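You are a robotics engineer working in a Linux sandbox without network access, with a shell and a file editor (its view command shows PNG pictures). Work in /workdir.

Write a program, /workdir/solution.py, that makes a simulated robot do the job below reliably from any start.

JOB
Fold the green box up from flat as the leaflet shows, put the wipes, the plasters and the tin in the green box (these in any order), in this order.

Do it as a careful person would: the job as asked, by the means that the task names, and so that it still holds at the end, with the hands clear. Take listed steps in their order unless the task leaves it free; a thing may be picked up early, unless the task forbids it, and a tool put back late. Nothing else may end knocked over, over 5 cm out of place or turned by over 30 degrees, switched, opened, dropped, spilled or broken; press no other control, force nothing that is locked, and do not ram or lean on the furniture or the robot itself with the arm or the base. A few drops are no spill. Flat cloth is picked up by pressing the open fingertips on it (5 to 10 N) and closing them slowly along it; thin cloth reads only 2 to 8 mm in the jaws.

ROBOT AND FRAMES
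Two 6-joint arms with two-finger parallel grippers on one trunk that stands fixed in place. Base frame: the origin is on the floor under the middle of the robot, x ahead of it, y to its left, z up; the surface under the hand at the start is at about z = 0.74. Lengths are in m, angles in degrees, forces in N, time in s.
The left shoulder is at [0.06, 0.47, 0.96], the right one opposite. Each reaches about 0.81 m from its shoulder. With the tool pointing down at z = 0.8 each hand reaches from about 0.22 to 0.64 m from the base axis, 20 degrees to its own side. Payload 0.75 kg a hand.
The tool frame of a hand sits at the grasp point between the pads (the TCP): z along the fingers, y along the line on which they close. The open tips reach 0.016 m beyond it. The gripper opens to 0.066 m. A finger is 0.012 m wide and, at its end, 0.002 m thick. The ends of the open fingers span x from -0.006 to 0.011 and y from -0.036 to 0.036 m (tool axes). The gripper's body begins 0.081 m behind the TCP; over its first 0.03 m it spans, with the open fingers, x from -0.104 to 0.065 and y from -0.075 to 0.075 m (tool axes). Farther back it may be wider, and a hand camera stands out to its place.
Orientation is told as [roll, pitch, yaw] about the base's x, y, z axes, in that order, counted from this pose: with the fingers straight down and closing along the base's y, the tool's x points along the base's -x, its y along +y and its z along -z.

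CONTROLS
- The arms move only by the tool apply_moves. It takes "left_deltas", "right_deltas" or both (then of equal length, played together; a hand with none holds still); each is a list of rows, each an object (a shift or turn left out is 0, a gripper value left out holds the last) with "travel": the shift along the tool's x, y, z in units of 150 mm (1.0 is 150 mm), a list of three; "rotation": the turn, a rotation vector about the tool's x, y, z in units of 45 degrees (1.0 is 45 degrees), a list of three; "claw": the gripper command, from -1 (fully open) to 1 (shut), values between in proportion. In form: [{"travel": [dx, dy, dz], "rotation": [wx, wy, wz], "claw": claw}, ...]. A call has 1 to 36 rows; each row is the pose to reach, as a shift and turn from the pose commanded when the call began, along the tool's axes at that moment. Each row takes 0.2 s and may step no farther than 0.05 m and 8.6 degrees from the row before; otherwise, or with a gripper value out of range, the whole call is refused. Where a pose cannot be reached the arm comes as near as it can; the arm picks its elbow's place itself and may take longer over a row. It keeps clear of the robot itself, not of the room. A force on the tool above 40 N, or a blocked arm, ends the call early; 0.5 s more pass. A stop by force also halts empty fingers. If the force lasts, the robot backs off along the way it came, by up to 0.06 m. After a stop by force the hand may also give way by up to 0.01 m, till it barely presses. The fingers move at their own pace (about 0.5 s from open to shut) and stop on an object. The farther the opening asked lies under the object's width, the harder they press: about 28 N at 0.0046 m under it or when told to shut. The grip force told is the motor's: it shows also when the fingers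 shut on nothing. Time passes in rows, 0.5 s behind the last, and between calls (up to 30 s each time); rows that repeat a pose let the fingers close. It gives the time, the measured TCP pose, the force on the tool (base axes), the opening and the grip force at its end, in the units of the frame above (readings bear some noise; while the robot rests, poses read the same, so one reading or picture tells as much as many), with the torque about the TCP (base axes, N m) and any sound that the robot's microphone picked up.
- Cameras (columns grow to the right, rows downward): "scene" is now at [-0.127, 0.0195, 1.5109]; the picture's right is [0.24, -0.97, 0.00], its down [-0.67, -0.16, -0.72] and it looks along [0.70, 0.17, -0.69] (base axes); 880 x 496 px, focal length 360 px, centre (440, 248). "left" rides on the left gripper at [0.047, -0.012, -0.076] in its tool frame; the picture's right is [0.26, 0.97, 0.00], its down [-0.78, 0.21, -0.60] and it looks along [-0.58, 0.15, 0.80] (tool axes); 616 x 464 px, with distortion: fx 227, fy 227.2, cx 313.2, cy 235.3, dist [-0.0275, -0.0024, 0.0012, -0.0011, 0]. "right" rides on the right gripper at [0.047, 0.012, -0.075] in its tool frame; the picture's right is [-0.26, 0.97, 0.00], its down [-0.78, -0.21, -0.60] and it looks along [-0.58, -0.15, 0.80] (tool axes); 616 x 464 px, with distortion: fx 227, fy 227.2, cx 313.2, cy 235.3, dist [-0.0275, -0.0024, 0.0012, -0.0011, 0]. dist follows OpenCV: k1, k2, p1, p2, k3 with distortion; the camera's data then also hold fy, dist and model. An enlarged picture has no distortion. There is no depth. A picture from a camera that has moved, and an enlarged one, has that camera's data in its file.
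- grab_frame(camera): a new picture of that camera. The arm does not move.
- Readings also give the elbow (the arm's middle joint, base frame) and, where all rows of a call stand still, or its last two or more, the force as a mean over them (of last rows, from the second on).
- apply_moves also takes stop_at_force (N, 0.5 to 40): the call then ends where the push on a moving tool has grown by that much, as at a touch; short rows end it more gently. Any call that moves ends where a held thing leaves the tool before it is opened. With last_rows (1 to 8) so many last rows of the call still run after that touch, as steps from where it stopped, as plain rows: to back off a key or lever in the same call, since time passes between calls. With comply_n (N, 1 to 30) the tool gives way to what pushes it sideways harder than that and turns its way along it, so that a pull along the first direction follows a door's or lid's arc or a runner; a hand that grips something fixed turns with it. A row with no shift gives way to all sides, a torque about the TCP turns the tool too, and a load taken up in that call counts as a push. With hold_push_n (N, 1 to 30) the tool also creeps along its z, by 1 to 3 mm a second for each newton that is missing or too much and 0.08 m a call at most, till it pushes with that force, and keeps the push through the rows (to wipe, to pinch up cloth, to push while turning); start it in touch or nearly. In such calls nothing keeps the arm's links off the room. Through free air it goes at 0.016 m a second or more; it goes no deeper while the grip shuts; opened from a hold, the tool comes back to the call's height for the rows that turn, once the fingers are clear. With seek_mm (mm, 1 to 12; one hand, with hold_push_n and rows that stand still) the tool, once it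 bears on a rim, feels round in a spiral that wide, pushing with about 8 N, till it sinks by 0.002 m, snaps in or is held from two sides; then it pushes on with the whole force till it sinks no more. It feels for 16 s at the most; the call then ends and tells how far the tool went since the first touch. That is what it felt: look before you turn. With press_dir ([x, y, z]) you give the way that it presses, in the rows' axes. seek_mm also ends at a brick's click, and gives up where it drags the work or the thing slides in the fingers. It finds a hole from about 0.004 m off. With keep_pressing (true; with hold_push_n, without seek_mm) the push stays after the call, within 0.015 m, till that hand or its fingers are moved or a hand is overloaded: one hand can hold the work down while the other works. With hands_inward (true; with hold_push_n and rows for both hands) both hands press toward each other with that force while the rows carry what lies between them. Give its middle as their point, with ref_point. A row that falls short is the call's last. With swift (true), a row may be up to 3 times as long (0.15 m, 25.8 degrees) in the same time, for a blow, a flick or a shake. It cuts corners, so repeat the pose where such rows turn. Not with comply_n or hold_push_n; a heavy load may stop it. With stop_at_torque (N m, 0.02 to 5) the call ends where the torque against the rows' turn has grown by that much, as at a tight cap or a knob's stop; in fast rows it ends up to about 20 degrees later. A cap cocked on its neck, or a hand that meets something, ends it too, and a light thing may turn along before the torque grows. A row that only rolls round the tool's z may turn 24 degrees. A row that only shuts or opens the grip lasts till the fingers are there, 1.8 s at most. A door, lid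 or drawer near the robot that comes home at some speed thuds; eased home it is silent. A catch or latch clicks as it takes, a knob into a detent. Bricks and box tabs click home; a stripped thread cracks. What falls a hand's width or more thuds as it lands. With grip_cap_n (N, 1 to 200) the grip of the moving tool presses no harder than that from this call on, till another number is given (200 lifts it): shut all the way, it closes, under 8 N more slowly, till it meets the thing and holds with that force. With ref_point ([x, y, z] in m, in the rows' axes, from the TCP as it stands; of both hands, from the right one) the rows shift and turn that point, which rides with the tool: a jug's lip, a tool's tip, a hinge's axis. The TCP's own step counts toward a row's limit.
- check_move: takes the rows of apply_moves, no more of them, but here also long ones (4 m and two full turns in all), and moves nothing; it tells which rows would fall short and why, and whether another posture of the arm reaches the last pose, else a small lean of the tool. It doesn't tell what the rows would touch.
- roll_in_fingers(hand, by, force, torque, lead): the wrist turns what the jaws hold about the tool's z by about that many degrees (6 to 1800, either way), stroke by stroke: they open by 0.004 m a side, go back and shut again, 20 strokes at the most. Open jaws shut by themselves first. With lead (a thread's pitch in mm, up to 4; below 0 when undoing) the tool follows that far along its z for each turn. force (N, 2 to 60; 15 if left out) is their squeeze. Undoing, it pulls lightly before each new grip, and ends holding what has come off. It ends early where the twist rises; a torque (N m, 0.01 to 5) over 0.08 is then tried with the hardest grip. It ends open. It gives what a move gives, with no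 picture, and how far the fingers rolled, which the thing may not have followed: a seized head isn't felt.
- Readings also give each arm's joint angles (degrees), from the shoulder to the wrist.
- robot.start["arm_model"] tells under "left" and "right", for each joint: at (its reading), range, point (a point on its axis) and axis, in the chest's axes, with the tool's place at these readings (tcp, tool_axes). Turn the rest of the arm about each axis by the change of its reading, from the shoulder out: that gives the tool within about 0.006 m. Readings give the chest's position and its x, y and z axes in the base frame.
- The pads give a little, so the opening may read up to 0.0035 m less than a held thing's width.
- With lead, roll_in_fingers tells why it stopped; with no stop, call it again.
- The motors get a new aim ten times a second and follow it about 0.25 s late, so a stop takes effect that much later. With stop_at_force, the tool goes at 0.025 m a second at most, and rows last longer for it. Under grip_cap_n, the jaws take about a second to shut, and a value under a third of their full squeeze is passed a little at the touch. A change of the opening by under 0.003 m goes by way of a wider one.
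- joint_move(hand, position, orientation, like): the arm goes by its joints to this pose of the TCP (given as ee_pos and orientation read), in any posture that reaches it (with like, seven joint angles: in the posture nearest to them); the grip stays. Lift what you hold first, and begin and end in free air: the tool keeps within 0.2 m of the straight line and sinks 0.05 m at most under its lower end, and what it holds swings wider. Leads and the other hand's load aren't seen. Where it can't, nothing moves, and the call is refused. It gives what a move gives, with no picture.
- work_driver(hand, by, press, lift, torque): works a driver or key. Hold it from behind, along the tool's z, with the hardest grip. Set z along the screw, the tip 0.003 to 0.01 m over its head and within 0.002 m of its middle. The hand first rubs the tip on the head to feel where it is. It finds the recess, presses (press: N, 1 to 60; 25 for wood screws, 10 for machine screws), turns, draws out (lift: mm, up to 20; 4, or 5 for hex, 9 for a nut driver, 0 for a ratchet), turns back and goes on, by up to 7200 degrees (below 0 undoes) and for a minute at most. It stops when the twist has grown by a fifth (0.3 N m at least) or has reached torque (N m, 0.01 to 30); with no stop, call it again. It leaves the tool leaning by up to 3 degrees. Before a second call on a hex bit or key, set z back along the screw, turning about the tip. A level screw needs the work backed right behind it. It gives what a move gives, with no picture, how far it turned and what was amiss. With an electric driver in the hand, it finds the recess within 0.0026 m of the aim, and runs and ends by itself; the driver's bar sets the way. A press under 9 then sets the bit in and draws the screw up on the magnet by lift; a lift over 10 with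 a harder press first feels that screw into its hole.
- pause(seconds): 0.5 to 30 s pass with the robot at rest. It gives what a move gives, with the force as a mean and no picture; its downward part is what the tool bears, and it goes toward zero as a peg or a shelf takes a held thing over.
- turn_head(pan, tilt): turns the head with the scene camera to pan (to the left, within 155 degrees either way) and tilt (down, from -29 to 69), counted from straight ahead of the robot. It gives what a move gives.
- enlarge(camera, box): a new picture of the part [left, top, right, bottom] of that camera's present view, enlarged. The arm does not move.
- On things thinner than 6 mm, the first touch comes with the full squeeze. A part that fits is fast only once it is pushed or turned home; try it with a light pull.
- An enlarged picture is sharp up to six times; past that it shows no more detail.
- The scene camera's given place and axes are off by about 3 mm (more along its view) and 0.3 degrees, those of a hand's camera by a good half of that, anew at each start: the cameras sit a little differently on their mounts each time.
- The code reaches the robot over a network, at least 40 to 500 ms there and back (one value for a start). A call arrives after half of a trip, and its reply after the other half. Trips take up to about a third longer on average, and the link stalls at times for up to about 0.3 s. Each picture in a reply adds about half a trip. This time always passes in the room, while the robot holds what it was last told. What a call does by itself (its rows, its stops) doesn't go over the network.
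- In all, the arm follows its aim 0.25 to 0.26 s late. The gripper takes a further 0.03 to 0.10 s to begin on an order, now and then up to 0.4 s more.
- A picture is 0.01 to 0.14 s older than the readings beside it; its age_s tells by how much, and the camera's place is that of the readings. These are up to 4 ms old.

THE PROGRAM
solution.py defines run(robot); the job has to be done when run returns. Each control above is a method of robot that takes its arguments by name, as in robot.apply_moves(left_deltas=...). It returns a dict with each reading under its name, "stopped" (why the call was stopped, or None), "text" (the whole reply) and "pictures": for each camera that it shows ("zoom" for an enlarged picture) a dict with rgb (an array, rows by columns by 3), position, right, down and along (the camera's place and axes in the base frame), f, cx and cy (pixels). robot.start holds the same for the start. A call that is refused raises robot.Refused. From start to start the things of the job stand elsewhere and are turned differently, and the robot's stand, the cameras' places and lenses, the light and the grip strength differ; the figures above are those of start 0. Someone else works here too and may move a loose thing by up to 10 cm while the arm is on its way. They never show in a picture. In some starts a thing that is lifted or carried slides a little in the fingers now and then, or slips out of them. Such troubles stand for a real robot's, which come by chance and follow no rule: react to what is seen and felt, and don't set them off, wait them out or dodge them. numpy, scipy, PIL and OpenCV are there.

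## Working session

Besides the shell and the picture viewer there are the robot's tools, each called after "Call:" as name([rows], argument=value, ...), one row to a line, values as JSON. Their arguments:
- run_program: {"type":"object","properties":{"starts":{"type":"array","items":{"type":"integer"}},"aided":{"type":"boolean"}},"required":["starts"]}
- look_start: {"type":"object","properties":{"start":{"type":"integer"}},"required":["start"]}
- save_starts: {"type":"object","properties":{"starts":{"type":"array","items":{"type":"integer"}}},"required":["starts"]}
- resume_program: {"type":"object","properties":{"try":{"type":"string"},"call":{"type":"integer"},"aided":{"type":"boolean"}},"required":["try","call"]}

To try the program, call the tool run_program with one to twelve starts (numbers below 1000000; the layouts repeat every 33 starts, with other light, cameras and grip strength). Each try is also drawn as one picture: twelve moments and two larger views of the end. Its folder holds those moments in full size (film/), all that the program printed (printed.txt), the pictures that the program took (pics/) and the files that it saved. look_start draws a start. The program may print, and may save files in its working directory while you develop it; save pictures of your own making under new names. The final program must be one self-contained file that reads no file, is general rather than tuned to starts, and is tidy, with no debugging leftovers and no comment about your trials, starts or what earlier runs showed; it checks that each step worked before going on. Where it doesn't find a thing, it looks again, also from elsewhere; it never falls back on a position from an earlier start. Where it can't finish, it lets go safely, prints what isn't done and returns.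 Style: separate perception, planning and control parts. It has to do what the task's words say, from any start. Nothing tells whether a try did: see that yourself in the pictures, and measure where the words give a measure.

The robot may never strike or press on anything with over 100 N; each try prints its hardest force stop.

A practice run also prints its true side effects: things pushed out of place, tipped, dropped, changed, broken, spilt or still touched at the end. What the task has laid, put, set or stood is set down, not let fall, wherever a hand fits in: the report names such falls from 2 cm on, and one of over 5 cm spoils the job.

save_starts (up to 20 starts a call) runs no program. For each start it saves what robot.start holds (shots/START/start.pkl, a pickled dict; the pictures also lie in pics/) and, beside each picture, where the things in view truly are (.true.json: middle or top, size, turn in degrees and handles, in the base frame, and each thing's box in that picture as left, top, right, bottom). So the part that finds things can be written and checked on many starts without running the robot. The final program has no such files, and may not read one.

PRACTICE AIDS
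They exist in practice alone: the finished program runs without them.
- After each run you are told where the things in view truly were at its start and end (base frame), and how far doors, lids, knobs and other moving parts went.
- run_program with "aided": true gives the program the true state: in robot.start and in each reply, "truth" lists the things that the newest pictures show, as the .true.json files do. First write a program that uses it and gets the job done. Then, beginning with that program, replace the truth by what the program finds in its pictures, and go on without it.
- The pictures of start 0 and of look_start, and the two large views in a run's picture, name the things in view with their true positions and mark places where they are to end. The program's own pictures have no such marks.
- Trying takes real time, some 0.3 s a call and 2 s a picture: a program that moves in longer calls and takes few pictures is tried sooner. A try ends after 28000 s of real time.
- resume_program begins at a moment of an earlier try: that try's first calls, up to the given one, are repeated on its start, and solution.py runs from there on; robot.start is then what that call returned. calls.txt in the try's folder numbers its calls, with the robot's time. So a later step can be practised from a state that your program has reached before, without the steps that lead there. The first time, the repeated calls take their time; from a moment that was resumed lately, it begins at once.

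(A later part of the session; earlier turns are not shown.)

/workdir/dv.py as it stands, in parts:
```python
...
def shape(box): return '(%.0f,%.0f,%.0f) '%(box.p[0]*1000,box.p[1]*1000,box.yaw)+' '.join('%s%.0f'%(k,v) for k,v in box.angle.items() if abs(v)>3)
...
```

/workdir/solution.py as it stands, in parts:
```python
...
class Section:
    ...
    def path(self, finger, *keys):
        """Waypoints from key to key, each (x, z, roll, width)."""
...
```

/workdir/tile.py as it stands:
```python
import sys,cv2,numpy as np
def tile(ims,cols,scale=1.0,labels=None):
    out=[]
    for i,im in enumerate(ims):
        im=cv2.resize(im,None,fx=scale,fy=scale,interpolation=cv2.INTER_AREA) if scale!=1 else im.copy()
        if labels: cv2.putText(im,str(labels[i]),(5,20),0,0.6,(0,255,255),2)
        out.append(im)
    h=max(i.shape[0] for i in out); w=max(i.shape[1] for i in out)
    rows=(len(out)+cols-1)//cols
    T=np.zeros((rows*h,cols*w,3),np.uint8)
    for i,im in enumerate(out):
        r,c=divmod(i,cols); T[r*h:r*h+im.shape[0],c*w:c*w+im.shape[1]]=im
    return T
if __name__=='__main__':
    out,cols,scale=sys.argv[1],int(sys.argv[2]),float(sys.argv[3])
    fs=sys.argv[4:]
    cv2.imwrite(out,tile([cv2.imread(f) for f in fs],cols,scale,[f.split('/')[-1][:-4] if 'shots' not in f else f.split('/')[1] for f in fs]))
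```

Call:
run_program(starts=[3004,3008,3027,3003,3034,3019,3020,3030,3026,3031])

```text
start 3004: the program ran to its end; ended at 1271 s after 911 calls; force stops 0; side effects: none; picture: runs/102_start3004/film.png
truly, at the start (base frame, m): green box middle [0.261, 0.209, 0.741], turned -53.0 degrees; wipes middle [0.376, -0.088, 0.762], turned -48.0 degrees; green box inside top [0.264, 0.212, 0.743], turned -53.0 degrees; plasters middle [0.432, -0.031, 0.759], turned -45.0 degrees; tin middle [0.489, 0.026, 0.761], turned -45.0 degrees; small bamboo board middle [0.436, -0.027, 0.743], turned -45.0 degrees; green box right inner wall middle [0.377, 0.057, 0.741], turned to 0.0 degrees (shut 90.0, open 0.0); green box right front ear middle [0.264, 0.058, 0.741], turned to 0.0 degrees (shut 90.0, open 0.0); green box right wall top middle [0.358, 0.082, 0.741], turned to 0.0 degrees (shut 90.0, open 0.0); green box back wall middle [0.333, 0.264, 0.741], turned to 0.0 degrees (shut 90.0, open 0.0); green box right outer wall middle [0.338, 0.108, 0.741], turned to 0.0 degrees (shut 90.0, open 0.0); green box right back ear middle [0.406, 0.167, 0.741], turned to 0.0 degrees (shut 90.0, open 0.0); green box left back ear middle [0.257, 0.361, 0.741], turned to 0.0 degrees (shut 90.0, open 0.0); green box front wall middle [0.189, 0.154, 0.741], turned to 0.0 degrees (shut 90.0, open 0.0); green box left outer wall middle [0.183, 0.31, 0.741], turned to 0.0 degrees (shut 90.0, open 0.0); orange t-shirt middle [0.614, 0.145, 0.792], its own corners (two of the hem, then the upper outer ends) [[0.673, 0.241, 0.795], [0.725, 0.186, 0.79], [0.682, 0.118, 0.791], [0.589, 0.212, 0.793]], the middle of its top edge [0.69, 0.226, 0.791], 28% lying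 open
truly, at the end (base frame, m): green box middle [0.288, 0.154, 0.741], turned -97.0 degrees; wipes middle [0.295, 0.195, 0.758], turned -6.0 degrees; green box inside top [0.292, 0.153, 0.743], turned -97.0 degrees; plasters middle [0.307, 0.133, 0.755], turned 175.0 degrees; tin middle [0.274, 0.09, 0.757], turned 96.0 degrees; box leaflet middle [0.415, 0.676, 0.873], turned -44.0 degrees; green box left wall top middle [0.299, 0.248, 0.8], turned to 79.8 degrees (shut 90.0, open 0.0); green box left front ear middle [0.263, 0.252, 0.771], turned to 89.5 degrees (shut 90.0, open 0.0); green box left outer wall middle [0.3, 0.252, 0.771], turned to 89.6 degrees (shut 90.0, open 0.0); green box left inner wall middle [0.299, 0.245, 0.772], turned to 99.4 degrees (shut 90.0, open 0.0)
truly, parts that move: green box right inner wall turns from 90 (shut) to 0 (open) degrees: 0 at the start, 0 to 134 on the way, 101 at the end; green box right front ear turns from 90 (shut) to 0 (open) degrees: 0 at the start, -2 to 151.5 on the way, 89.5 at the end; green box right wall top turns from 90 (shut) to 0 (open) degrees: 0 at the start, -0.1 to 79.9 on the way, 78.1 at the end; green box back wall turns from 90 (shut) to 0 (open) degrees: 0 at the start, 0 to 140.3 on the way, 87.7 at the end; green box right outer wall turns from 90 (shut) to 0 (open) degrees: 0 at the start, -14.8 to 92.6 on the way, 89.6 at the end; green box right back ear turns from 90 (shut) to 0 (open) degrees: 0 at the start, -6.7 to 150.2 on the way, 89.5 at the end; green box left back ear turns from 90 (shut) to 0 (open) degrees: 0 at the start, -6.7 to 149.1 on the way, 89.5 at the end; green box front wall turns from 90 (shut) to 0 (open) degrees: 0 at the start, 0 to 137.5 on the way, 85.7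 at the end
   5 s  calibrating the left arm
  20 s  pinch B
  46 s  pinch B
  73 s  pinch B
  99 s  pinch B
 146 s  bend B
 192 s  pinch F
 217 s  pinch F
 242 s  pinch F
 266 s  raise F
 300 s  bend F
 322 s  ear LB
 361 s  ear LF
 378 s  ear RF
 398 s  ear RB
 433 s  tip L
 475 s  tip R
 493 s  calibrating the right arm
 517 s  tuck R
 597 s  tuck R
 690 s  tuck R
 826 s  tuck R
 943 s  tuck R
1028 s  press R
1094 s  tuck L
1161 s  packing the tin
1195 s  packing the plasters
1241 s  packing the wipes
Done: the box is folded and holds all three goods.

start 3008: the program ran to its end; ended at 931 s after 680 calls; force stops 0; side effects: none; picture: runs/102_start3008/film.png
truly, at the start (base frame, m): green box middle [0.307, 0.175, 0.741], turned -82.0 degrees; wipes middle [0.439, -0.076, 0.762], turned -51.0 degrees; green box inside top [0.311, 0.176, 0.743], turned -82.0 degrees; plasters middle [0.498, -0.022, 0.759], turned -48.0 degrees; tin middle [0.557, 0.032, 0.761], turned -48.0 degrees; green box back wall middle [0.397, 0.188, 0.741], turned to 0.0 degrees (shut 90.0, open 0.0); green box left back ear middle [0.378, 0.309, 0.741], turned to 0.0 degrees (shut 90.0, open 0.0); green box left outer wall middle [0.289, 0.302, 0.741], turned to 0.0 degrees (shut 90.0, open 0.0); green box left wall top middle [0.284, 0.334, 0.741], turned to 0.0 degrees (shut 90.0, open 0.0); green box front wall middle [0.218, 0.162, 0.741], turned to 0.0 degrees (shut 90.0, open 0.0); green box left inner wall middle [0.28, 0.365, 0.741], turned to 0.0 degrees (shut 90.0, open 0.0); green box left front ear middle [0.202, 0.283, 0.741], turned to 0.0 degrees (shut 90.0, open 0.0); green box right inner wall middle [0.335, -0.014, 0.741], turned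 to 0.0 degrees (shut 90.0, open 0.0); green box right back ear middle [0.413, 0.067, 0.741], turned to 0.0 degrees (shut 90.0, open 0.0); green box right wall top middle [0.33, 0.017, 0.741], turned to 0.0 degrees (shut 90.0, open 0.0); green box right outer wall middle [0.326, 0.049, 0.741], turned to 0.0 degrees (shut 90.0, open 0.0)
truly, at the end (base frame, m): green box middle [0.345, 0.133, 0.741], turned 139.0 degrees; wipes middle [0.366, 0.097, 0.758], turned -137.0 degrees; green box inside top [0.342, 0.13, 0.743], turned 139.0 degrees; plasters middle [0.322, 0.138, 0.755], turned -142.0 degrees; tin middle [0.302, 0.181, 0.757], turned 127.0 degrees; box leaflet middle [0.437, 0.623, 0.873], turned -42.0 degrees; green box right wall top middle [0.273, 0.196, 0.8], turned to 81.8 degrees (shut 90.0, open 0.0); green box right outer wall middle [0.271, 0.198, 0.771], turned to 89.6 degrees (shut 90.0, open 0.0); green box right inner wall middle [0.276, 0.194, 0.772], turned to 97.5 degrees (shut 90.0, open 0.0); green box right back ear middle [0.25, 0.17, 0.77], turned to 89.5 degrees (shut 90.0, open 0.0)
truly, parts that move: green box back wall turns from 90 (shut) to 0 (open) degrees: 0 at the start, 0 to 139.2 on the way, 89 at the end; green box left back ear turns from 90 (shut) to 0 (open) degrees: 0 at the start, -5.2 to 148.4 on the way, 89.5 at the end; green box left outer wall turns from 90 (shut) to 0 (open) degrees: 0 at the start, 0 to 90.5 on the way, 89.6 at the end; green box left wall top turns from 90 (shut) to 0 (open) degrees: 0 at the start, -0.1 to 99.8 on the way, 80.4 at the end; green box front wall turns from 90 (shut) to 0 (open) degrees: 0 at the start, 0 to 142.1 on the way, 88.5 at the end; green box left inner wall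 turns from 90 (shut) to 0 (open) degrees: 0 at the start, 0 to 98.8 on the way, 98.8 at the end; green box left front ear turns from 90 (shut) to 0 (open) degrees: 0 at the start, -10.1 to 149.5 on the way, 89.5 at the end; green box right inner wall turns from 90 (shut) to 0 (open) degrees: 0 at the start, -0.2 to 109.9 on the way, 97.5 at the end
   5 s  calibrating the left arm
  40 s  pinch B
  64 s  pinch B
  88 s  pinch B
 113 s  raise B
 129 s  bend B
 164 s  pinch F
 193 s  pinch F
 218 s  pinch F
 242 s  raise F
 265 s  bend F
 291 s  ear RF
 311 s  ear LF
 331 s  ear RB
 374 s  ear LB
 408 s  tip L
 446 s  tip L
 487 s  tip L
 511 s  tip L
 548 s  tip L
 591 s  tip R
 630 s  calibrating the right arm
 651 s  tuck R
 744 s  tuck L
 807 s  packing the tin
 826 s  packing the tin
 859 s  packing the plasters
 885 s  packing the wipes
Done: the box is folded and holds all three goods.

start 3027: the program ran to its end; ended at 1094 s after 602 calls; force stops 1, the hardest at 40 N; side effects: none; picture: runs/102_start3027/film.png
truly, at the start (base frame, m): green box middle [0.303, 0.175, 0.741], turned -72.0 degrees; wipes middle [0.453, -0.158, 0.762], turned -54.0 degrees; green box inside top [0.307, 0.177, 0.743], turned -72.0 degrees; plasters middle [0.515, -0.107, 0.759], turned -51.0 degrees; tin middle [0.577, -0.057, 0.761], turned -51.0 degrees; green box right inner wall middle [0.362, -0.007, 0.741], turned to 0.0 degrees (shut 90.0, open 0.0); green box right wall top middle [0.352, 0.023, 0.741], turned to 0.0 degrees (shut 90.0, open 0.0); green box back wall middle [0.389, 0.203, 0.741], turned to 0.0 degrees (shut 90.0, open 0.0); green box right front ear middle [0.255, 0.032, 0.741], turned to 0.0 degrees (shut 90.0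, open 0.0); green box right outer wall middle [0.342, 0.054, 0.741], turned to 0.0 degrees (shut 90.0, open 0.0); green box right back ear middle [0.425, 0.087, 0.741], turned to 0.0 degrees (shut 90.0, open 0.0); small bamboo board middle [0.519, -0.104, 0.743], turned -51.0 degrees; green box left back ear middle [0.35, 0.319, 0.741], turned to 0.0 degrees (shut 90.0, open 0.0); green box left outer wall middle [0.264, 0.297, 0.741], turned to 0.0 degrees (shut 90.0, open 0.0); green box front wall middle [0.216, 0.148, 0.741], turned to 0.0 degrees (shut 90.0, open 0.0); green box left wall top middle [0.254, 0.328, 0.741], turned to 0.0 degrees (shut 90.0, open 0.0)
truly, at the end (base frame, m): green box middle [0.308, 0.047, 0.741], turned -79.0 degrees; wipes middle [0.303, 0.085, 0.758], turned -167.0 degrees; green box inside top [0.312, 0.047, 0.743], turned -79.0 degrees; plasters middle [0.33, 0.036, 0.755], turned 16.0 degrees; tin middle [0.308, -0.018, 0.757], turned 15.0 degrees; box leaflet middle [0.456, 0.577, 0.873], turned -48.0 degrees
truly, parts that move: green box right inner wall turns from 90 (shut) to 0 (open) degrees: 0 at the start, -0.1 to 109.4 on the way, 96.3 at the end; green box right wall top turns from 90 (shut) to 0 (open) degrees: 0 at the start, -0.1 to 100.1 on the way, 83 at the end; green box back wall turns from 90 (shut) to 0 (open) degrees: 0 at the start, 0 to 138.5 on the way, 87.7 at the end; green box right front ear turns from 90 (shut) to 0 (open) degrees: 0 at the start, -5.2 to 151.1 on the way, 89.5 at the end; green box right outer wall turns from 90 (shut) to 0 (open) degrees: 0 at the start, 0 to 94.6 on the way, 89.5 at the end; green box right back ear turns from 90 (shut) to 0 (open) degrees: 0 at the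 start, -4.3 to 148.4 on the way, 89.5 at the end; green box left back ear turns from 90 (shut) to 0 (open) degrees: 0 at the start, -4.3 to 150.5 on the way, 89.5 at the end; green box left outer wall turns from 90 (shut) to 0 (open) degrees: 0 at the start, 0 to 94.4 on the way, 89.6 at the end
   6 s  calibrating the left arm
  40 s  pinch B
  68 s  pinch B
 100 s  pinch B
 128 s  raise B
 151 s  raise B
 191 s  raise B
 211 s  bend B
 237 s  pinch F
Interrupted (pinch F): stopped in row 6 (left hand): the force on the tool passed its limit at 40 N (the readings are from after the stop); the commanded pose is now the measured one
 287 s  pinch F
 321 s  pinch F
 353 s  raise F
 372 s  bend F
 406 s  ear RF
 455 s  ear LF
 484 s  ear LB
 531 s  ear RB
 573 s  tip L
 622 s  tip R
 672 s  calibrating the right arm
 701 s  tuck R
 834 s  tuck L
 917 s  packing the tin
 950 s  packing the tin
 999 s  packing the plasters
1036 s  packing the wipes
Done: the box is folded and holds all three goods.

start 3003: the program ran to its end; ended at 1008 s after 637 calls; force stops 0; side effects: none; picture: runs/102_start3003/film.png
truly, at the start (base frame, m): green box middle [0.318, 0.36, 0.741], turned -45.0 degrees; wipes middle [0.413, 0.022, 0.762], turned -51.0 degrees; green box inside top [0.321, 0.363, 0.743], turned -45.0 degrees; plasters middle [0.471, 0.076, 0.759], turned -48.0 degrees; tin middle [0.53, 0.13, 0.761], turned -47.0 degrees; green box front wall middle [0.254, 0.296, 0.741], turned to 0.0 degrees (shut 90.0, open 0.0); green box left outer wall middle [0.228, 0.45, 0.741], turned to 0.0 degrees (shut 90.0, open 0.0); green box back wall middle [0.382, 0.424, 0.741], turned to 0.0 degrees (shut 90.0, open 0.0); green box left front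 ear middle [0.169, 0.383, 0.741], turned to 0.0 degrees (shut 90.0, open 0.0); green box left wall top middle [0.205, 0.473, 0.741], turned to 0.0 degrees (shut 90.0, open 0.0); green box left back ear middle [0.295, 0.51, 0.741], turned to 0.0 degrees (shut 90.0, open 0.0); green box right outer wall middle [0.408, 0.27, 0.741], turned to 0.0 degrees (shut 90.0, open 0.0); green box left inner wall middle [0.182, 0.495, 0.741], turned to 0.0 degrees (shut 90.0, open 0.0); green box right front ear middle [0.342, 0.211, 0.741], turned to 0.0 degrees (shut 90.0, open 0.0); green box right back ear middle [0.468, 0.337, 0.741], turned to 0.0 degrees (shut 90.0, open 0.0); green box right wall top middle [0.431, 0.247, 0.741], turned to 0.0 degrees (shut 90.0, open 0.0)
truly, at the end (base frame, m): green box middle [0.318, 0.198, 0.741], turned 77.0 degrees; wipes middle [0.311, 0.159, 0.758], turned 168.0 degrees; green box inside top [0.314, 0.199, 0.743], turned 77.0 degrees; plasters middle [0.302, 0.218, 0.755], turned 172.0 degrees; tin middle [0.343, 0.258, 0.757], turned -175.0 degrees; green box right wall top middle [0.34, 0.291, 0.8], turned to 80.0 degrees (shut 90.0, open 0.0); green box right back ear middle [0.306, 0.298, 0.77], turned to 89.5 degrees (shut 90.0, open 0.0); green box right outer wall middle [0.341, 0.294, 0.771], turned to 89.6 degrees (shut 90.0, open 0.0); green box right inner wall middle [0.339, 0.287, 0.772], turned to 99.2 degrees (shut 90.0, open 0.0); box leaflet middle [0.423, 0.745, 0.873], turned -43.0 degrees; green box back wall middle [0.257, 0.212, 0.771], turned to 88.4 degrees (shut 90.0, open 0.0)
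truly, parts that move: green box front wall turns from 90 (shut) to 0 (open) degrees: 0 at the start, 0 to 142.4 on the way, 88.5 at the end; green box left outer wall turns from 90 (shut) to 0 (open) degrees: 0 at the start, 0 to 90.4 on the way, 89.6 at the end; green box back wall turns from 90 (shut) to 0 (open) degrees: 0 at the start, 0 to 140.5 on the way, 88.4 at the end; green box left front ear turns from 90 (shut) to 0 (open) degrees: 0 at the start, -10.7 to 148.6 on the way, 89.5 at the end; green box left wall top turns from 90 (shut) to 0 (open) degrees: 0 at the start, -0.1 to 99.9 on the way, 82.1 at the end; green box left back ear turns from 90 (shut) to 0 (open) degrees: 0 at the start, -6.2 to 152.5 on the way, 89.5 at the end; green box right outer wall turns from 90 (shut) to 0 (open) degrees: 0 at the start, 0 to 93 on the way, 89.6 at the end; green box left inner wall turns from 90 (shut) to 0 (open) degrees: 0 at the start, -0.1 to 98.6 on the way, 97.1 at the end
   4 s  calibrating the left arm
  72 s  pinch B
 100 s  pinch B
 128 s  pinch B
 155 s  pinch B
 180 s  bend B
 226 s  pinch F
 256 s  pinch F
 288 s  pinch F
 317 s  bend F
 343 s  ear RF
 371 s  ear LB
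 396 s  ear LF
 439 s  ear RB
 480 s  tip L
 529 s  tip R
 558 s  calibrating the right arm
 665 s  tuck L
 790 s  tuck R
 870 s  packing the tin
 915 s  packing the plasters
 953 s  packing the wipes
Done: the box is folded and holds all three goods.

start 3034: the program ran to its end; ended at 833 s after 615 calls; force stops 1, the hardest at 42 N; side effects: none; picture: runs/102_start3034/film.png
truly, at the start (base frame, m): green box middle [0.274, 0.317, 0.741], turned -59.0 degrees; wipes middle [0.407, 0.023, 0.762], turned -44.0 degrees; green box inside top [0.278, 0.319, 0.743], turned -59.0 degrees; plasters middle [0.459, 0.084, 0.759], turned -41.0 degrees; tin middle [0.511, 0.144, 0.761], turned -41.0 degrees; green box back wall middle [0.352, 0.363, 0.741], turned to 0.0 degrees (shut 90.0, open 0.0); green box right back ear middle [0.414, 0.258, 0.741], turned to 0.0 degrees (shut 90.0, open 0.0); green box right outer wall middle [0.34, 0.207, 0.741], turned to 0.0 degrees (shut 90.0, open 0.0); green box front wall middle [0.196, 0.271, 0.741], turned to 0.0 degrees (shut 90.0, open 0.0); green box left back ear middle [0.288, 0.468, 0.741], turned to 0.0 degrees (shut 90.0, open 0.0); green box left outer wall middle [0.209, 0.427, 0.741], turned to 0.0 degrees (shut 90.0, open 0.0); green box right wall top middle [0.356, 0.18, 0.741], turned to 0.0 degrees (shut 90.0, open 0.0); green box left wall top middle [0.193, 0.454, 0.741], turned to 0.0 degrees (shut 90.0, open 0.0); green box right front ear middle [0.26, 0.166, 0.741], turned to 0.0 degrees (shut 90.0, open 0.0); green box right inner wall middle [0.372, 0.152, 0.741], turned to 0.0 degrees (shut 90.0, open 0.0); green box left inner wall middle [0.176, 0.482, 0.741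], turned to 0.0 degrees (shut 90.0, open 0.0)
truly, at the end (base frame, m): green box middle [0.337, 0.207, 0.741], turned -120.0 degrees; wipes middle [0.356, 0.243, 0.758], turned -29.0 degrees; green box inside top [0.34, 0.205, 0.743], turned -120.0 degrees; plasters middle [0.346, 0.182, 0.755], turned -25.0 degrees; tin middle [0.296, 0.155, 0.757], turned 139.0 degrees; green box left wall top middle [0.384, 0.289, 0.8], turned to 80.1 degrees (shut 90.0, open 0.0); green box left front ear middle [0.353, 0.307, 0.771], turned to 89.5 degrees (shut 90.0, open 0.0); green box left outer wall middle [0.386, 0.292, 0.771], turned to 89.6 degrees (shut 90.0, open 0.0); green box left inner wall middle [0.382, 0.286, 0.772], turned to 99.1 degrees (shut 90.0, open 0.0); green box front wall middle [0.282, 0.238, 0.771], turned to 86.7 degrees (shut 90.0, open 0.0); box leaflet middle [0.454, 0.777, 0.873], turned -47.0 degrees; green box left back ear middle [0.415, 0.272, 0.771], turned to 89.5 degrees (shut 90.0, open 0.0)
truly, parts that move: green box back wall turns from 90 (shut) to 0 (open) degrees: 0 at the start, 0 to 140.7 on the way, 86.9 at the end; green box right back ear turns from 90 (shut) to 0 (open) degrees: 0 at the start, -6.3 to 150.7 on the way, 89.5 at the end; green box right outer wall turns from 90 (shut) to 0 (open) degrees: 0 at the start, 0 to 94.6 on the way, 89.5 at the end; green box front wall turns from 90 (shut) to 0 (open) degrees: 0 at the start, 0 to 140.8 on the way, 86.7 at the end; green box left back ear turns from 90 (shut) to 0 (open) degrees: 0 at the start, -6.3 to 150.7 on the way, 89.5 at the end; green box left outer wall turns from 90 (shut) to 0 (open) degrees: 0 at the start, 0 to 94.5 on the way, 89.6 at the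 end; green box right wall top turns from 90 (shut) to 0 (open) degrees: 0 at the start, -0.1 to 100 on the way, 81.1 at the end; green box left wall top turns from 90 (shut) to 0 (open) degrees: 0 at the start, 0 to 99.7 on the way, 80.1 at the end
   4 s  calibrating the left arm
  54 s  pinch B
  79 s  pinch B
 100 s  pinch B
 124 s  pinch B
 201 s  bend B
 243 s  pinch F
 270 s  pinch F
 294 s  pinch F
 317 s  raise F
 332 s  bend F
 351 s  ear RF
 374 s  ear LF
 416 s  ear LB
 439 s  ear RB
 472 s  tip L
 507 s  tip R
 546 s  calibrating the right arm
 567 s  tuck R
 660 s  tuck L
 733 s  packing the tin
 766 s  packing the plasters
 802 s  packing the wipes
Done: the box is folded and holds all three goods.

start 3019: the program ran to its end; ended at 1002 s after 551 calls; force stops 0; side effects: none; picture: runs/102_start3019/film.png
truly, at the start (base frame, m): green box middle [0.296, 0.216, 0.741], turned -21.0 degrees; wipes middle [0.427, -0.072, 0.762], turned -44.0 degrees; green box inside top [0.297, 0.22, 0.743], turned -21.0 degrees; plasters middle [0.48, -0.011, 0.759], turned -41.0 degrees; tin middle [0.532, 0.05, 0.761], turned -41.0 degrees; green box right back ear middle [0.442, 0.255, 0.741], turned to 0.0 degrees (shut 90.0, open 0.0); green box back wall middle [0.328, 0.301, 0.741], turned to 0.0 degrees (shut 90.0, open 0.0); green box right front ear middle [0.377, 0.089, 0.741], turned to 0.0 degrees (shut 90.0, open 0.0); green box front wall middle [0.263, 0.132, 0.741], turned to 0.0 degrees (shut 90.0, open 0.0); green box right outer wall middle [0.414, 0.17, 0.741], turned to 0.0 degrees (shut 90.0, open 0.0); green box right wall top middle [0.445, 0.158, 0.741], turned to 0.0 degrees (shut 90.0, open 0.0);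 green box right inner wall middle [0.474, 0.147, 0.741], turned to 0.0 degrees (shut 90.0, open 0.0); small bamboo board middle [0.483, -0.007, 0.743], turned -41.0 degrees; green box left back ear middle [0.214, 0.344, 0.741], turned to 0.0 degrees (shut 90.0, open 0.0); orange t-shirt middle [0.649, 0.181, 0.792], its own corners (two of the hem, then the upper outer ends) [[0.708, 0.276, 0.795], [0.76, 0.221, 0.79], [0.717, 0.154, 0.791], [0.625, 0.248, 0.793]], the middle of its top edge [0.726, 0.261, 0.791], 28% lying open; folded blue t-shirt middle [0.662, 0.179, 0.771], turned -44.0 degrees
truly, at the end (base frame, m): green box middle [0.345, 0.127, 0.741], turned -121.0 degrees; wipes middle [0.366, 0.16, 0.758], turned 148.0 degrees; green box inside top [0.348, 0.125, 0.743], turned -121.0 degrees; plasters middle [0.348, 0.103, 0.755], turned -31.0 degrees; tin middle [0.303, 0.076, 0.757], turned -99.0 degrees; box leaflet middle [0.439, 0.689, 0.873], turned -47.0 degrees; green box left wall top middle [0.394, 0.208, 0.8], turned to 80.3 degrees (shut 90.0, open 0.0); green box left front ear middle [0.363, 0.227, 0.77], turned to 89.5 degrees (shut 90.0, open 0.0); green box left outer wall middle [0.395, 0.211, 0.771], turned to 89.6 degrees (shut 90.0, open 0.0); green box left inner wall middle [0.392, 0.205, 0.772], turned to 98.9 degrees (shut 90.0, open 0.0)
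truly, parts that move: green box right back ear turns from 90 (shut) to 0 (open) degrees: 0 at the start, -7 to 150.7 on the way, 89.5 at the end; green box back wall turns from 90 (shut) to 0 (open) degrees: 0 at the start, 0 to 141.2 on the way, 88.1 at the end; green box right front ear turns from 90 (shut) to 0 (open) degrees: 0 at the start, -7.1 to 150 on the way, 89.5 at the end; green box front wall turns from 90 (shut) to 0 (open) degrees: 0 at the start, 0 to 140.4 on the way, 87.3 at the end; green box right outer wall turns from 90 (shut) to 0 (open) degrees: 0 at the start, 0 to 94.6 on the way, 89.6 at the end; green box right wall top turns from 90 (shut) to 0 (open) degrees: 0 at the start, -0.1 to 99.7 on the way, 82 at the end; green box right inner wall turns from 90 (shut) to 0 (open) degrees: 0 at the start, 0 to 108.6 on the way, 97.5 at the end; green box left back ear turns from 90 (shut) to 0 (open) degrees: 0 at the start, -7 to 150.3 on the way, 89.5 at the end
   6 s  calibrating the left arm
  51 s  pinch B
  85 s  pinch B
 121 s  pinch B
 150 s  raise B
 173 s  bend B
 224 s  pinch F
 255 s  pinch F
 288 s  pinch F
 319 s  raise F
 366 s  bend F
 396 s  ear LB
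 422 s  ear RF
 448 s  ear LF
 503 s  ear RB
 526 s  tip L
 578 s  tip R
 602 s  calibrating the right arm
 633 s  tuck R
 754 s  tuck L
 854 s  packing the tin
 899 s  packing the plasters
 935 s  packing the wipes
Done: the box is folded and holds all three goods.

start 3020: the program ran to its end; ended at 842 s after 539 calls; force stops 0; side effects: none; picture: runs/102_start3020/film.png
truly, at the start (base frame, m): green box middle [0.274, 0.273, 0.741], turned -59.0 degrees; wipes middle [0.437, -0.004, 0.762], turned -48.0 degrees; green box inside top [0.278, 0.275, 0.743], turned -59.0 degrees; plasters middle [0.493, 0.052, 0.759], turned -45.0 degrees; tin middle [0.55, 0.109, 0.761], turned -45.0 degrees; green box right inner wall middle [0.374, 0.109, 0.741], turned to 0.0 degrees (shut 90.0, open 0.0); small bamboo board middle [0.497, 0.056, 0.743], turned -45.0 degrees; green box right wall top middle [0.358, 0.137, 0.741], turned to 0.0 degrees (shut 90.0, open 0.0); green box left back ear middle [0.287, 0.424, 0.741], turned to 0.0 degrees (shut 90.0, open 0.0); green box right front ear middle [0.262, 0.122, 0.741], turned to 0.0 degrees (shut 90.0, open 0.0); green box right outer wall middle [0.341, 0.164, 0.741], turned to 0.0 degrees (shut 90.0, open 0.0); green box back wall middle [0.352, 0.32, 0.741], turned to 0.0 degrees (shut 90.0, open 0.0); green box left outer wall middle [0.208, 0.382, 0.741], turned to 0.0 degrees (shut 90.0, open 0.0); green box left wall top middle [0.191, 0.41, 0.741], turned to 0.0 degrees (shut 90.0, open 0.0); green box right back ear middle [0.414, 0.215, 0.741], turned to 0.0 degrees (shut 90.0, open 0.0); green box left inner wall middle [0.175, 0.437, 0.741], turned to 0.0 degrees (shut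 90.0, open 0.0)
truly, at the end (base frame, m): green box middle [0.34, 0.202, 0.741], turned -113.0 degrees; wipes middle [0.356, 0.239, 0.758], turned -22.0 degrees; green box inside top [0.343, 0.201, 0.743], turned -113.0 degrees; plasters middle [0.35, 0.178, 0.755], turned -21.0 degrees; tin middle [0.305, 0.147, 0.757], turned 83.0 degrees; green box left wall top middle [0.377, 0.29, 0.8], turned to 81.4 degrees (shut 90.0, open 0.0); green box left front ear middle [0.344, 0.304, 0.771], turned to 89.5 degrees (shut 90.0, open 0.0); green box left outer wall middle [0.379, 0.293, 0.771], turned to 89.5 degrees (shut 90.0, open 0.0); green box left inner wall middle [0.376, 0.286, 0.772], turned to 97.9 degrees (shut 90.0, open 0.0); green box left back ear middle [0.411, 0.275, 0.771], turned to 89.5 degrees (shut 90.0, open 0.0); box leaflet middle [0.481, 0.75, 0.873], turned -45.0 degrees; green box front wall middle [0.281, 0.227, 0.771], turned to 85.6 degrees (shut 90.0, open 0.0)
truly, parts that move: green box right inner wall turns from 90 (shut) to 0 (open) degrees: 0 at the start, -0.1 to 109.4 on the way, 98.4 at the end; green box right wall top turns from 90 (shut) to 0 (open) degrees: 0 at the start, -0.1 to 99.8 on the way, 80.8 at the end; green box left back ear turns from 90 (shut) to 0 (open) degrees: 0 at the start, -8.1 to 147.1 on the way, 89.5 at the end; green box right front ear turns from 90 (shut) to 0 (open) degrees: 0 at the start, -7.5 to 147.9 on the way, 89.5 at the end; green box right outer wall turns from 90 (shut) to 0 (open) degrees: 0 at the start, -1.2 to 94.4 on the way, 89.5 at the end; green box back wall turns from 90 (shut) to 0 (open) degrees: 0 at the start, 0 to 141.1 on the way, 85.8 at the end; green box left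 outer wall turns from 90 (shut) to 0 (open) degrees: 0 at the start, 0 to 94.5 on the way, 89.5 at the end; green box left wall top turns from 90 (shut) to 0 (open) degrees: 0 at the start, -0.1 to 97.9 on the way, 81.4 at the end
   5 s  calibrating the left arm
  24 s  pinch B
  53 s  pinch B
  81 s  pinch B
 112 s  raise B
 157 s  bend B
 183 s  pinch F
 217 s  pinch F
 245 s  pinch F
 272 s  raise F
 291 s  bend F
 322 s  ear RF
 343 s  ear LB
 366 s  ear RB
 412 s  ear LF
 434 s  tip L
 484 s  tip R
 505 s  calibrating the right arm
 532 s  tuck R
 650 s  tuck L
 728 s  packing the tin
 772 s  packing the plasters
 802 s  packing the wipes
Done: the box is folded and holds all three goods.

start 3030: the program ran to its end; ended at 902 s after 579 calls; force stops 0; side effects: none; picture: runs/102_start3030/film.png
truly, at the start (base frame, m): green box middle [0.313, 0.228, 0.741], turned -29.0 degrees; wipes middle [0.42, -0.064, 0.762], turned -52.0 degrees; green box inside top [0.314, 0.232, 0.743], turned -29.0 degrees; plasters middle [0.48, -0.011, 0.759], turned -49.0 degrees; tin middle [0.54, 0.042, 0.761], turned -48.0 degrees; small bamboo board middle [0.484, -0.007, 0.743], turned -48.0 degrees; green box right front ear middle [0.375, 0.09, 0.741], turned to 0.0 degrees (shut 90.0, open 0.0); green box back wall middle [0.357, 0.307, 0.741], turned to 0.0 degrees (shut 90.0, open 0.0); green box front wall middle [0.268, 0.149, 0.741], turned to 0.0 degrees (shut 90.0, open 0.0); green box right inner wall middle [0.479, 0.134, 0.741], turned to 0.0 degrees (shut 90.0, open 0.0); green box right wall top middle [0.452, 0.15, 0.741], turned to 0.0 degrees (shut 90.0, open 0.0); green box left back ear middle [0.25, 0.366, 0.741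], turned to 0.0 degrees (shut 90.0, open 0.0); green box right outer wall middle [0.424, 0.166, 0.741], turned to 0.0 degrees (shut 90.0, open 0.0); green box right back ear middle [0.463, 0.246, 0.741], turned to 0.0 degrees (shut 90.0, open 0.0); green box left outer wall middle [0.201, 0.291, 0.741], turned to 0.0 degrees (shut 90.0, open 0.0); green box left wall top middle [0.173, 0.307, 0.741], turned to 0.0 degrees (shut 90.0, open 0.0)
truly, at the end (base frame, m): green box middle [0.304, 0.176, 0.741], turned -98.0 degrees; wipes middle [0.311, 0.216, 0.758], turned -7.0 degrees; green box inside top [0.308, 0.176, 0.743], turned -98.0 degrees; plasters middle [0.318, 0.155, 0.755], turned -8.0 degrees; tin middle [0.285, 0.114, 0.757], turned 94.0 degrees; green box left wall top middle [0.317, 0.271, 0.8], turned to 80.8 degrees (shut 90.0, open 0.0); box leaflet middle [0.453, 0.714, 0.873], turned -45.0 degrees; green box left front ear middle [0.282, 0.276, 0.771], turned to 89.5 degrees (shut 90.0, open 0.0); green box left outer wall middle [0.318, 0.274, 0.771], turned to 89.6 degrees (shut 90.0, open 0.0); green box left inner wall middle [0.317, 0.267, 0.772], turned to 98.4 degrees (shut 90.0, open 0.0); green box front wall middle [0.242, 0.185, 0.771], turned to 86.9 degrees (shut 90.0, open 0.0)
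truly, parts that move: green box right front ear turns from 90 (shut) to 0 (open) degrees: 0 at the start, -8 to 149.5 on the way, 89.5 at the end; green box back wall turns from 90 (shut) to 0 (open) degrees: 0 at the start, 0 to 142.7 on the way, 88 at the end; green box front wall turns from 90 (shut) to 0 (open) degrees: 0 at the start, 0 to 141.6 on the way, 86.9 at the end; green box right inner wall turns from 90 (shut) to 0 (open) degrees: 0 at the start, -0.1 to 98.8 on the way, 94.2 at the end; green box right wall top turns from 90 (shut) to 0 (open) degrees: 0 at the start, -0.1 to 99.8 on the way, 85.1 at the end; green box left back ear turns from 90 (shut) to 0 (open) degrees: 0 at the start, -11 to 151.4 on the way, 89.5 at the end; green box right outer wall turns from 90 (shut) to 0 (open) degrees: 0 at the start, 0 to 94.6 on the way, 89.5 at the end; green box right back ear turns from 90 (shut) to 0 (open) degrees: 0 at the start, -11 to 149.5 on the way, 89.5 at the end
   5 s  calibrating the left arm
  24 s  pinch B
  52 s  pinch B
  79 s  pinch B
 108 s  raise B
 130 s  bend B
 185 s  pinch F
 215 s  pinch F
 245 s  pinch F
 276 s  raise F
 296 s  bend F
 320 s  ear LF
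 349 s  ear RF
 375 s  ear LB
 424 s  ear RB
 464 s  tip L
 505 s  tip R
 554 s  calibrating the right arm
 580 s  tuck R
 693 s  tuck L
 774 s  packing the tin
 822 s  packing the plasters
 858 s  packing the wipes
Done: the box is folded and holds all three goods.

start 3026: the program ran to its end; ended at 844 s after 628 calls; force stops 1, the hardest at 40 N; side effects: none; picture: runs/102_start3026/film.png
truly, at the start (base frame, m): green box middle [0.321, 0.165, 0.741], turned -71.0 degrees; wipes middle [0.454, -0.176, 0.762], turned -47.0 degrees; green box inside top [0.325, 0.167, 0.743], turned -71.0 degrees; plasters middle [0.51, -0.118, 0.759], turned -44.0 degrees; tin middle [0.565, -0.06, 0.761], turned -44.0 degrees; green box front wall middle [0.235, 0.136, 0.741], turned to 0.0 degrees (shut 90.0, open 0.0); green box back wall middle [0.407, 0.194, 0.741], turned to 0.0 degrees (shut 90.0, open 0.0); green box right outer wall middle [0.362, 0.045, 0.741], turned to 0.0 degrees (shut 90.0, open 0.0); green box right front ear middle [0.275, 0.021, 0.741], turned to 0.0 degrees (shut 90.0, open 0.0); green box right back ear middle [0.444, 0.078, 0.741], turned to 0.0 degrees (shut 90.0, open 0.0); green box right wall top middle [0.372, 0.014, 0.741], turned to 0.0 degrees (shut 90.0, open 0.0); green box left outer wall middle [0.28, 0.286, 0.741], turned to 0.0 degrees (shut 90.0, open 0.0); green box right inner wall middle [0.382, -0.016, 0.741], turned to 0.0 degrees (shut 90.0, open 0.0); green box left front ear middle [0.197, 0.253, 0.741], turned to 0.0 degrees (shut 90.0, open 0.0); green box left back ear middle [0.366, 0.31, 0.741], turned to 0.0 degrees (shut 90.0, open 0.0); green box left wall top middle [0.27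, 0.317, 0.741], turned to 0.0 degrees (shut 90.0, open 0.0)
truly, at the end (base frame, m): green box middle [0.337, 0.043, 0.741], turned -75.0 degrees; wipes middle [0.311, 0.078, 0.758], turned -163.0 degrees; green box inside top [0.341, 0.045, 0.743], turned -75.0 degrees; plasters middle [0.363, 0.035, 0.755], turned 23.0 degrees; tin middle [0.349, -0.021, 0.757], turned 33.0 degrees; box leaflet middle [0.487, 0.593, 0.873], turned -46.0 degrees
truly, parts that move: green box front wall turns from 90 (shut) to 0 (open) degrees: 0 at the start, 0 to 138.6 on the way, 87.9 at the end; green box back wall turns from 90 (shut) to 0 (open) degrees: 0 at the start, 0 to 141.5 on the way, 89.2 at the end; green box right outer wall turns from 90 (shut) to 0 (open) degrees: 0 at the start, 0 to 94.4 on the way, 89.6 at the end; green box right front ear turns from 90 (shut) to 0 (open) degrees: 0 at the start, -4.6 to 149.5 on the way, 89.5 at the end; green box right back ear turns from 90 (shut) to 0 (open) degrees: 0 at the start, -8.6 to 150.4 on the way, 89.5 at the end; green box right wall top turns from 90 (shut) to 0 (open) degrees: 0 at the start, 0 to 100.1 on the way, 81.4 at the end; green box left outer wall turns from 90 (shut) to 0 (open) degrees: 0 at the start, 0 to 94.6 on the way, 89.6 at the end; green box right inner wall turns from 90 (shut) to 0 (open) degrees: 0 at the start, 0 to 100.6 on the way, 97.9 at the end
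   5 s  calibrating the left arm
Interrupted: stopped in row 10 (left hand): the force on the tool passed its limit at 40 N (the readings are from after the stop); the commanded pose is now the measured one
  42 s  pinch B
  68 s  pinch B
  93 s  pinch B
 118 s  pinch B
 141 s  raise B
 155 s  bend B
 194 s  pinch F
 220 s  pinch F
 246 s  pinch F
 270 s  raise F
 286 s  bend F
 306 s  ear RF
 331 s  ear LF
 352 s  ear LB
 389 s  ear RB
 429 s  tip L
 474 s  tip R
 516 s  calibrating the right arm
 538 s  tuck R
 636 s  tuck L
 700 s  packing the tin
 722 s  packing the tin
 737 s  packing the tin
 776 s  packing the plasters
 806 s  packing the wipes
Done: the box is folded and holds all three goods.

start 3031: the program ran to its end; ended at 988 s after 571 calls; force stops 0; side effects: none; picture: runs/102_start3031/film.png
truly, at the start (base frame, m): green box middle [0.309, 0.104, 0.741], turned -64.0 degrees; wipes middle [0.456, -0.154, 0.762], turned -47.0 degrees; green box inside top [0.312, 0.106, 0.743], turned -64.0 degrees; plasters middle [0.511, -0.095, 0.759], turned -44.0 degrees; tin middle [0.565, -0.037, 0.761], turned -43.0 degrees; green box back wall middle [0.39, 0.144, 0.741], turned to 0.0 degrees (shut 90.0, open 0.0); green box left outer wall middle [0.253, 0.219, 0.741], turned to 0.0 degrees (shut 90.0, open 0.0); green box left back ear middle [0.335, 0.253, 0.741], turned to 0.0 degrees (shut 90.0, open 0.0); green box front wall middle [0.227, 0.065, 0.741], turned to 0.0 degrees (shut 90.0, open 0.0); green box left wall top middle [0.239, 0.248, 0.741], turned to 0.0 degrees (shut 90.0, open 0.0); green box right outer wall middle [0.365, -0.01, 0.741], turned to 0.0 degrees (shut 90.0, open 0.0); green box right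 back ear middle [0.443, 0.034, 0.741], turned to 0.0 degrees (shut 90.0, open 0.0); green box right front ear middle [0.282, -0.044, 0.741], turned to 0.0 degrees (shut 90.0, open 0.0); green box left front ear middle [0.175, 0.175, 0.741], turned to 0.0 degrees (shut 90.0, open 0.0); green box left inner wall middle [0.225, 0.277, 0.741], turned to 0.0 degrees (shut 90.0, open 0.0); green box right wall top middle [0.379, -0.039, 0.741], turned to 0.0 degrees (shut 90.0, open 0.0)
truly, at the end (base frame, m): green box middle [0.353, 0.012, 0.741], turned 50.0 degrees; wipes middle [0.328, -0.016, 0.758], turned -40.0 degrees; green box inside top [0.35, 0.015, 0.743], turned 50.0 degrees; plasters middle [0.352, 0.037, 0.755], turned 140.0 degrees; tin middle [0.401, 0.056, 0.757], turned -29.0 degrees; box leaflet middle [0.488, 0.613, 0.873], turned -45.0 degrees
truly, parts that move: green box back wall turns from 90 (shut) to 0 (open) degrees: 0 at the start, 0 to 139.2 on the way, 87.7 at the end; green box left outer wall turns from 90 (shut) to 0 (open) degrees: 0 at the start, 0 to 94.7 on the way, 89.6 at the end; green box left back ear turns from 90 (shut) to 0 (open) degrees: 0 at the start, -5.2 to 149.4 on the way, 89.5 at the end; green box front wall turns from 90 (shut) to 0 (open) degrees: 0 at the start, 0 to 138.8 on the way, 87.2 at the end; green box left wall top turns from 90 (shut) to 0 (open) degrees: 0 at the start, -0.1 to 98.9 on the way, 81.2 at the end; green box right outer wall turns from 90 (shut) to 0 (open) degrees: 0 at the start, 0 to 94.2 on the way, 89.6 at the end; green box right back ear turns from 90 (shut) to 0 (open) degrees: 0 at the start, -5.2 to 145.7 on the way, 89.5 at the end; green box right front ear turns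 from 90 (shut) to 0 (open) degrees: 0 at the start, -4.7 to 151.2 on the way, 89.5 at the end
   6 s  calibrating the left arm
  54 s  pinch B
  87 s  pinch B
 122 s  pinch B
 159 s  raise B
 184 s  bend B
 211 s  pinch F
 246 s  pinch F
 275 s  pinch F
 309 s  raise F
 330 s  bend F
 356 s  ear RF
 381 s  ear LB
 408 s  ear RB
 456 s  ear LF
 483 s  tip L
 537 s  tip R
 581 s  calibrating the right arm
 609 s  tuck L
 739 s  tuck R
 846 s  packing the tin
 889 s  packing the plasters
 933 s  packing the wipes
Done: the box is folded and holds all three goods.
```

```bash
cd /workdir; python3 - <<'E'
import cv2,glob,os
from tile import tile
ims=[];labs=[]
for r in sorted(glob.glob('runs/102_*')):
    fs=sorted(glob.glob(r+'/pics/*_zoom.png'),key=lambda f:int(os.path.basename(f).split('_')[0]))
    im=cv2.imread(fs[-1]); h,w=im.shape[:2]; ims.append(cv2.resize(im,(440,248))); labs.append(r[-4:])
    f=sorted(glob.glob(r+'/film/*.png'))[-1]; ims.append(cv2.resize(cv2.imread(f),(440,248))); labs.append('end')
cv2.imwrite('v/a.png',tile(ims,4,1,labs))
E
awk '$2<45' runs/102_start3026/calls.txt | awk '{printf "%s:%s:%s ",$1,$2,substr($4,1,1)}'; ls runs/102_start3026/film; ls runs/102_start3026/pics/*.png | xargs -n1 basename | sed 's/.png//' | sort -n | head -28 | tr '\n' ' '; for s in 3004:515:1095 3008:395:595; do IFS=: read n a b <<<$s; echo; echo $n; python3 - $n $a $b <<'E'
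import sys,glob,os
n,a,b=sys.argv[1],float(sys.argv[2]),float(sys.argv[3])
C=[l.split() for l in open('runs/102_start%s/calls.txt'%n)]; C=[c for c in C if len(c)>3 and c[3]=='enlarge']
fs=sorted(int(os.path.basename(f).split('_')[0]) for f in glob.glob('runs/102_start%s/pics/*_zoom.png'%n))
print(len(C),len(fs),[(f,int(float(c[1]))) for c,f in zip(C,fs) if a<float(c[1])<b])
E
done
```

```text
1:2.0:j 2:3.6:j 3:4.9:t 4:5.0:g 5:5.2:e 6:8.6:a 7:8.7:e 8:8.8:g 9:11.6:a 10:11.7:e 11:11.8:g 12:16.5:a 13:16.6:e 14:16.8:g 15:20.1:a 16:20.2:e 17:20.3:g 18:23.1:a 19:23.2:e 20:23.3:g 21:25.0:a 22:25.8:a 23:26.6:a 24:29.1:a 25:30.0:a 26:30.8:a 27:32.2:a 28:33.0:a 29:36.6:a 30:37.4:j 31:38.5:t 32:38.6:g 33:38.8:e 34:42.2:a 35:42.3:g 36:43.8:a 37:43.9:e 38:44.2:g 00_0s.png
01_44s.png
02_78s.png
03_134s.png
04_212s.png
05_297s.png
06_471s.png
07_619s.png
08_701s.png
09_737s.png
10_807s.png
11_844s.png
000_left 000_right 000_scene 004_scene 005_zoom 007_zoom 008_left 011_zoom 012_left 014_zoom 016_left 018_zoom 019_left 022_zoom 023_left 037_scene 038_zoom 040_left 043_zoom 044_left 065_zoom 066_left 069_zoom 070_left 089_zoom 090_left 093_zoom 094_left 
3004
108 108 [(416, 517), (420, 521), (443, 545), (479, 596), (484, 605), (502, 623), (507, 626), (535, 663), (541, 682), (549, 690), (554, 700), (573, 720), (577, 723), (605, 764), (615, 786), (619, 817), (629, 826), (634, 837), (655, 859), (659, 863), (692, 916), (699, 933), (709, 942), (713, 953), (733, 975), (738, 978), (772, 1027), (779, 1042), (799, 1070), (802, 1078), (811, 1094)]

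3008
100 100 [(319, 397), (329, 407), (332, 415), (342, 431), (345, 439), (354, 446), (357, 454), (368, 470), (371, 480), (379, 487), (383, 494), (393, 511), (396, 512), (408, 529), (412, 539), (421, 548), (425, 555), (436, 572), (440, 577), (451, 590)]
```

View /workdir/v/a.png

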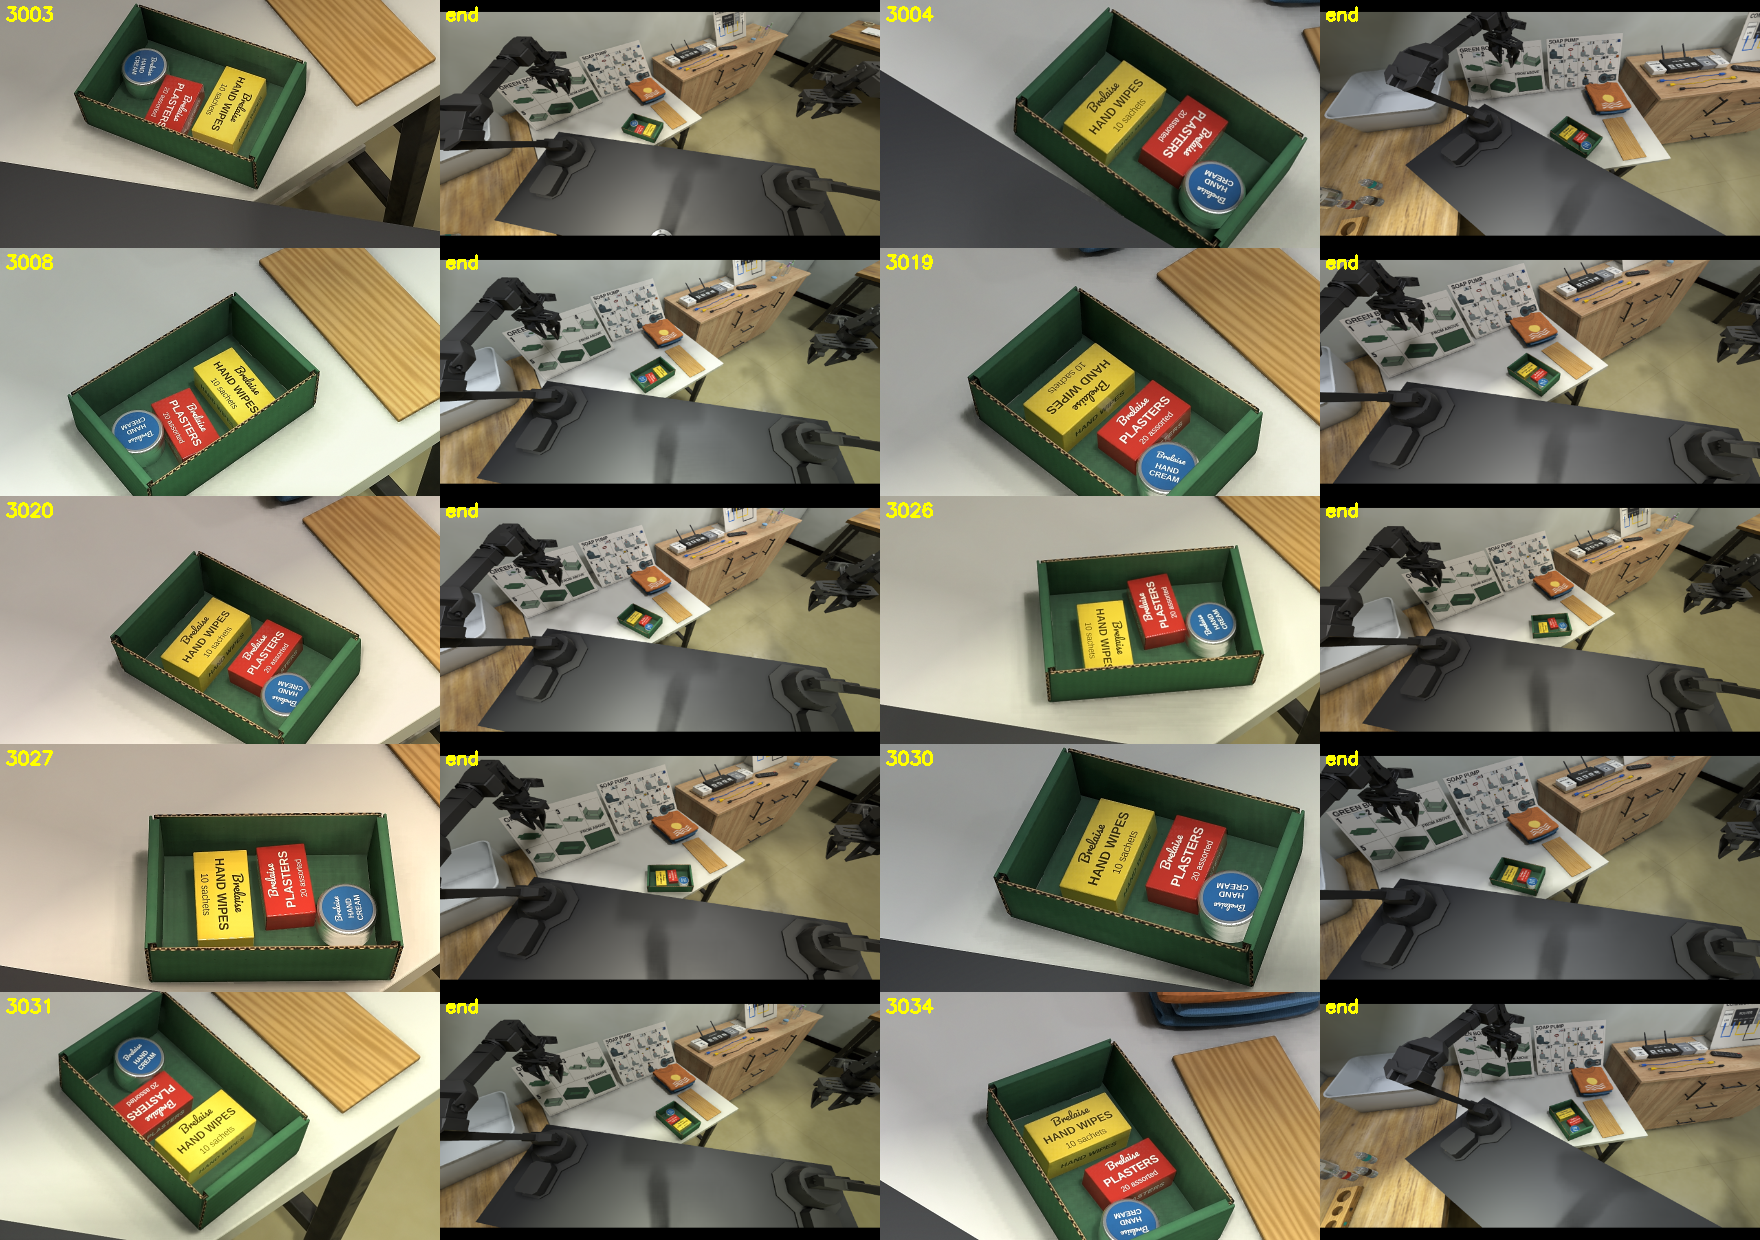

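```bash
cd /workdir; python3 - <<'E'
import cv2
from tile import tile
ims=[];labs=[]
for s,n in ((3004,[420,443,479,502,507,535,573,605,655,692,733,772]),(3008,[332,342,357,368,396,408,425,436])):
  for k in n:
    im=cv2.imread('runs/102_start%d/pics/%03d_zoom.png'%(s,k)); h,w=im.shape[:2]; im=im[h//10:h-h//10,w//5:w-w//5]; ims.append(cv2.resize(im,(400,300))); labs.append('%d:%d'%(s,k))
cv2.imwrite('v/a.png',tile(ims,4,1,labs))
E
```

```text
(no output)
```

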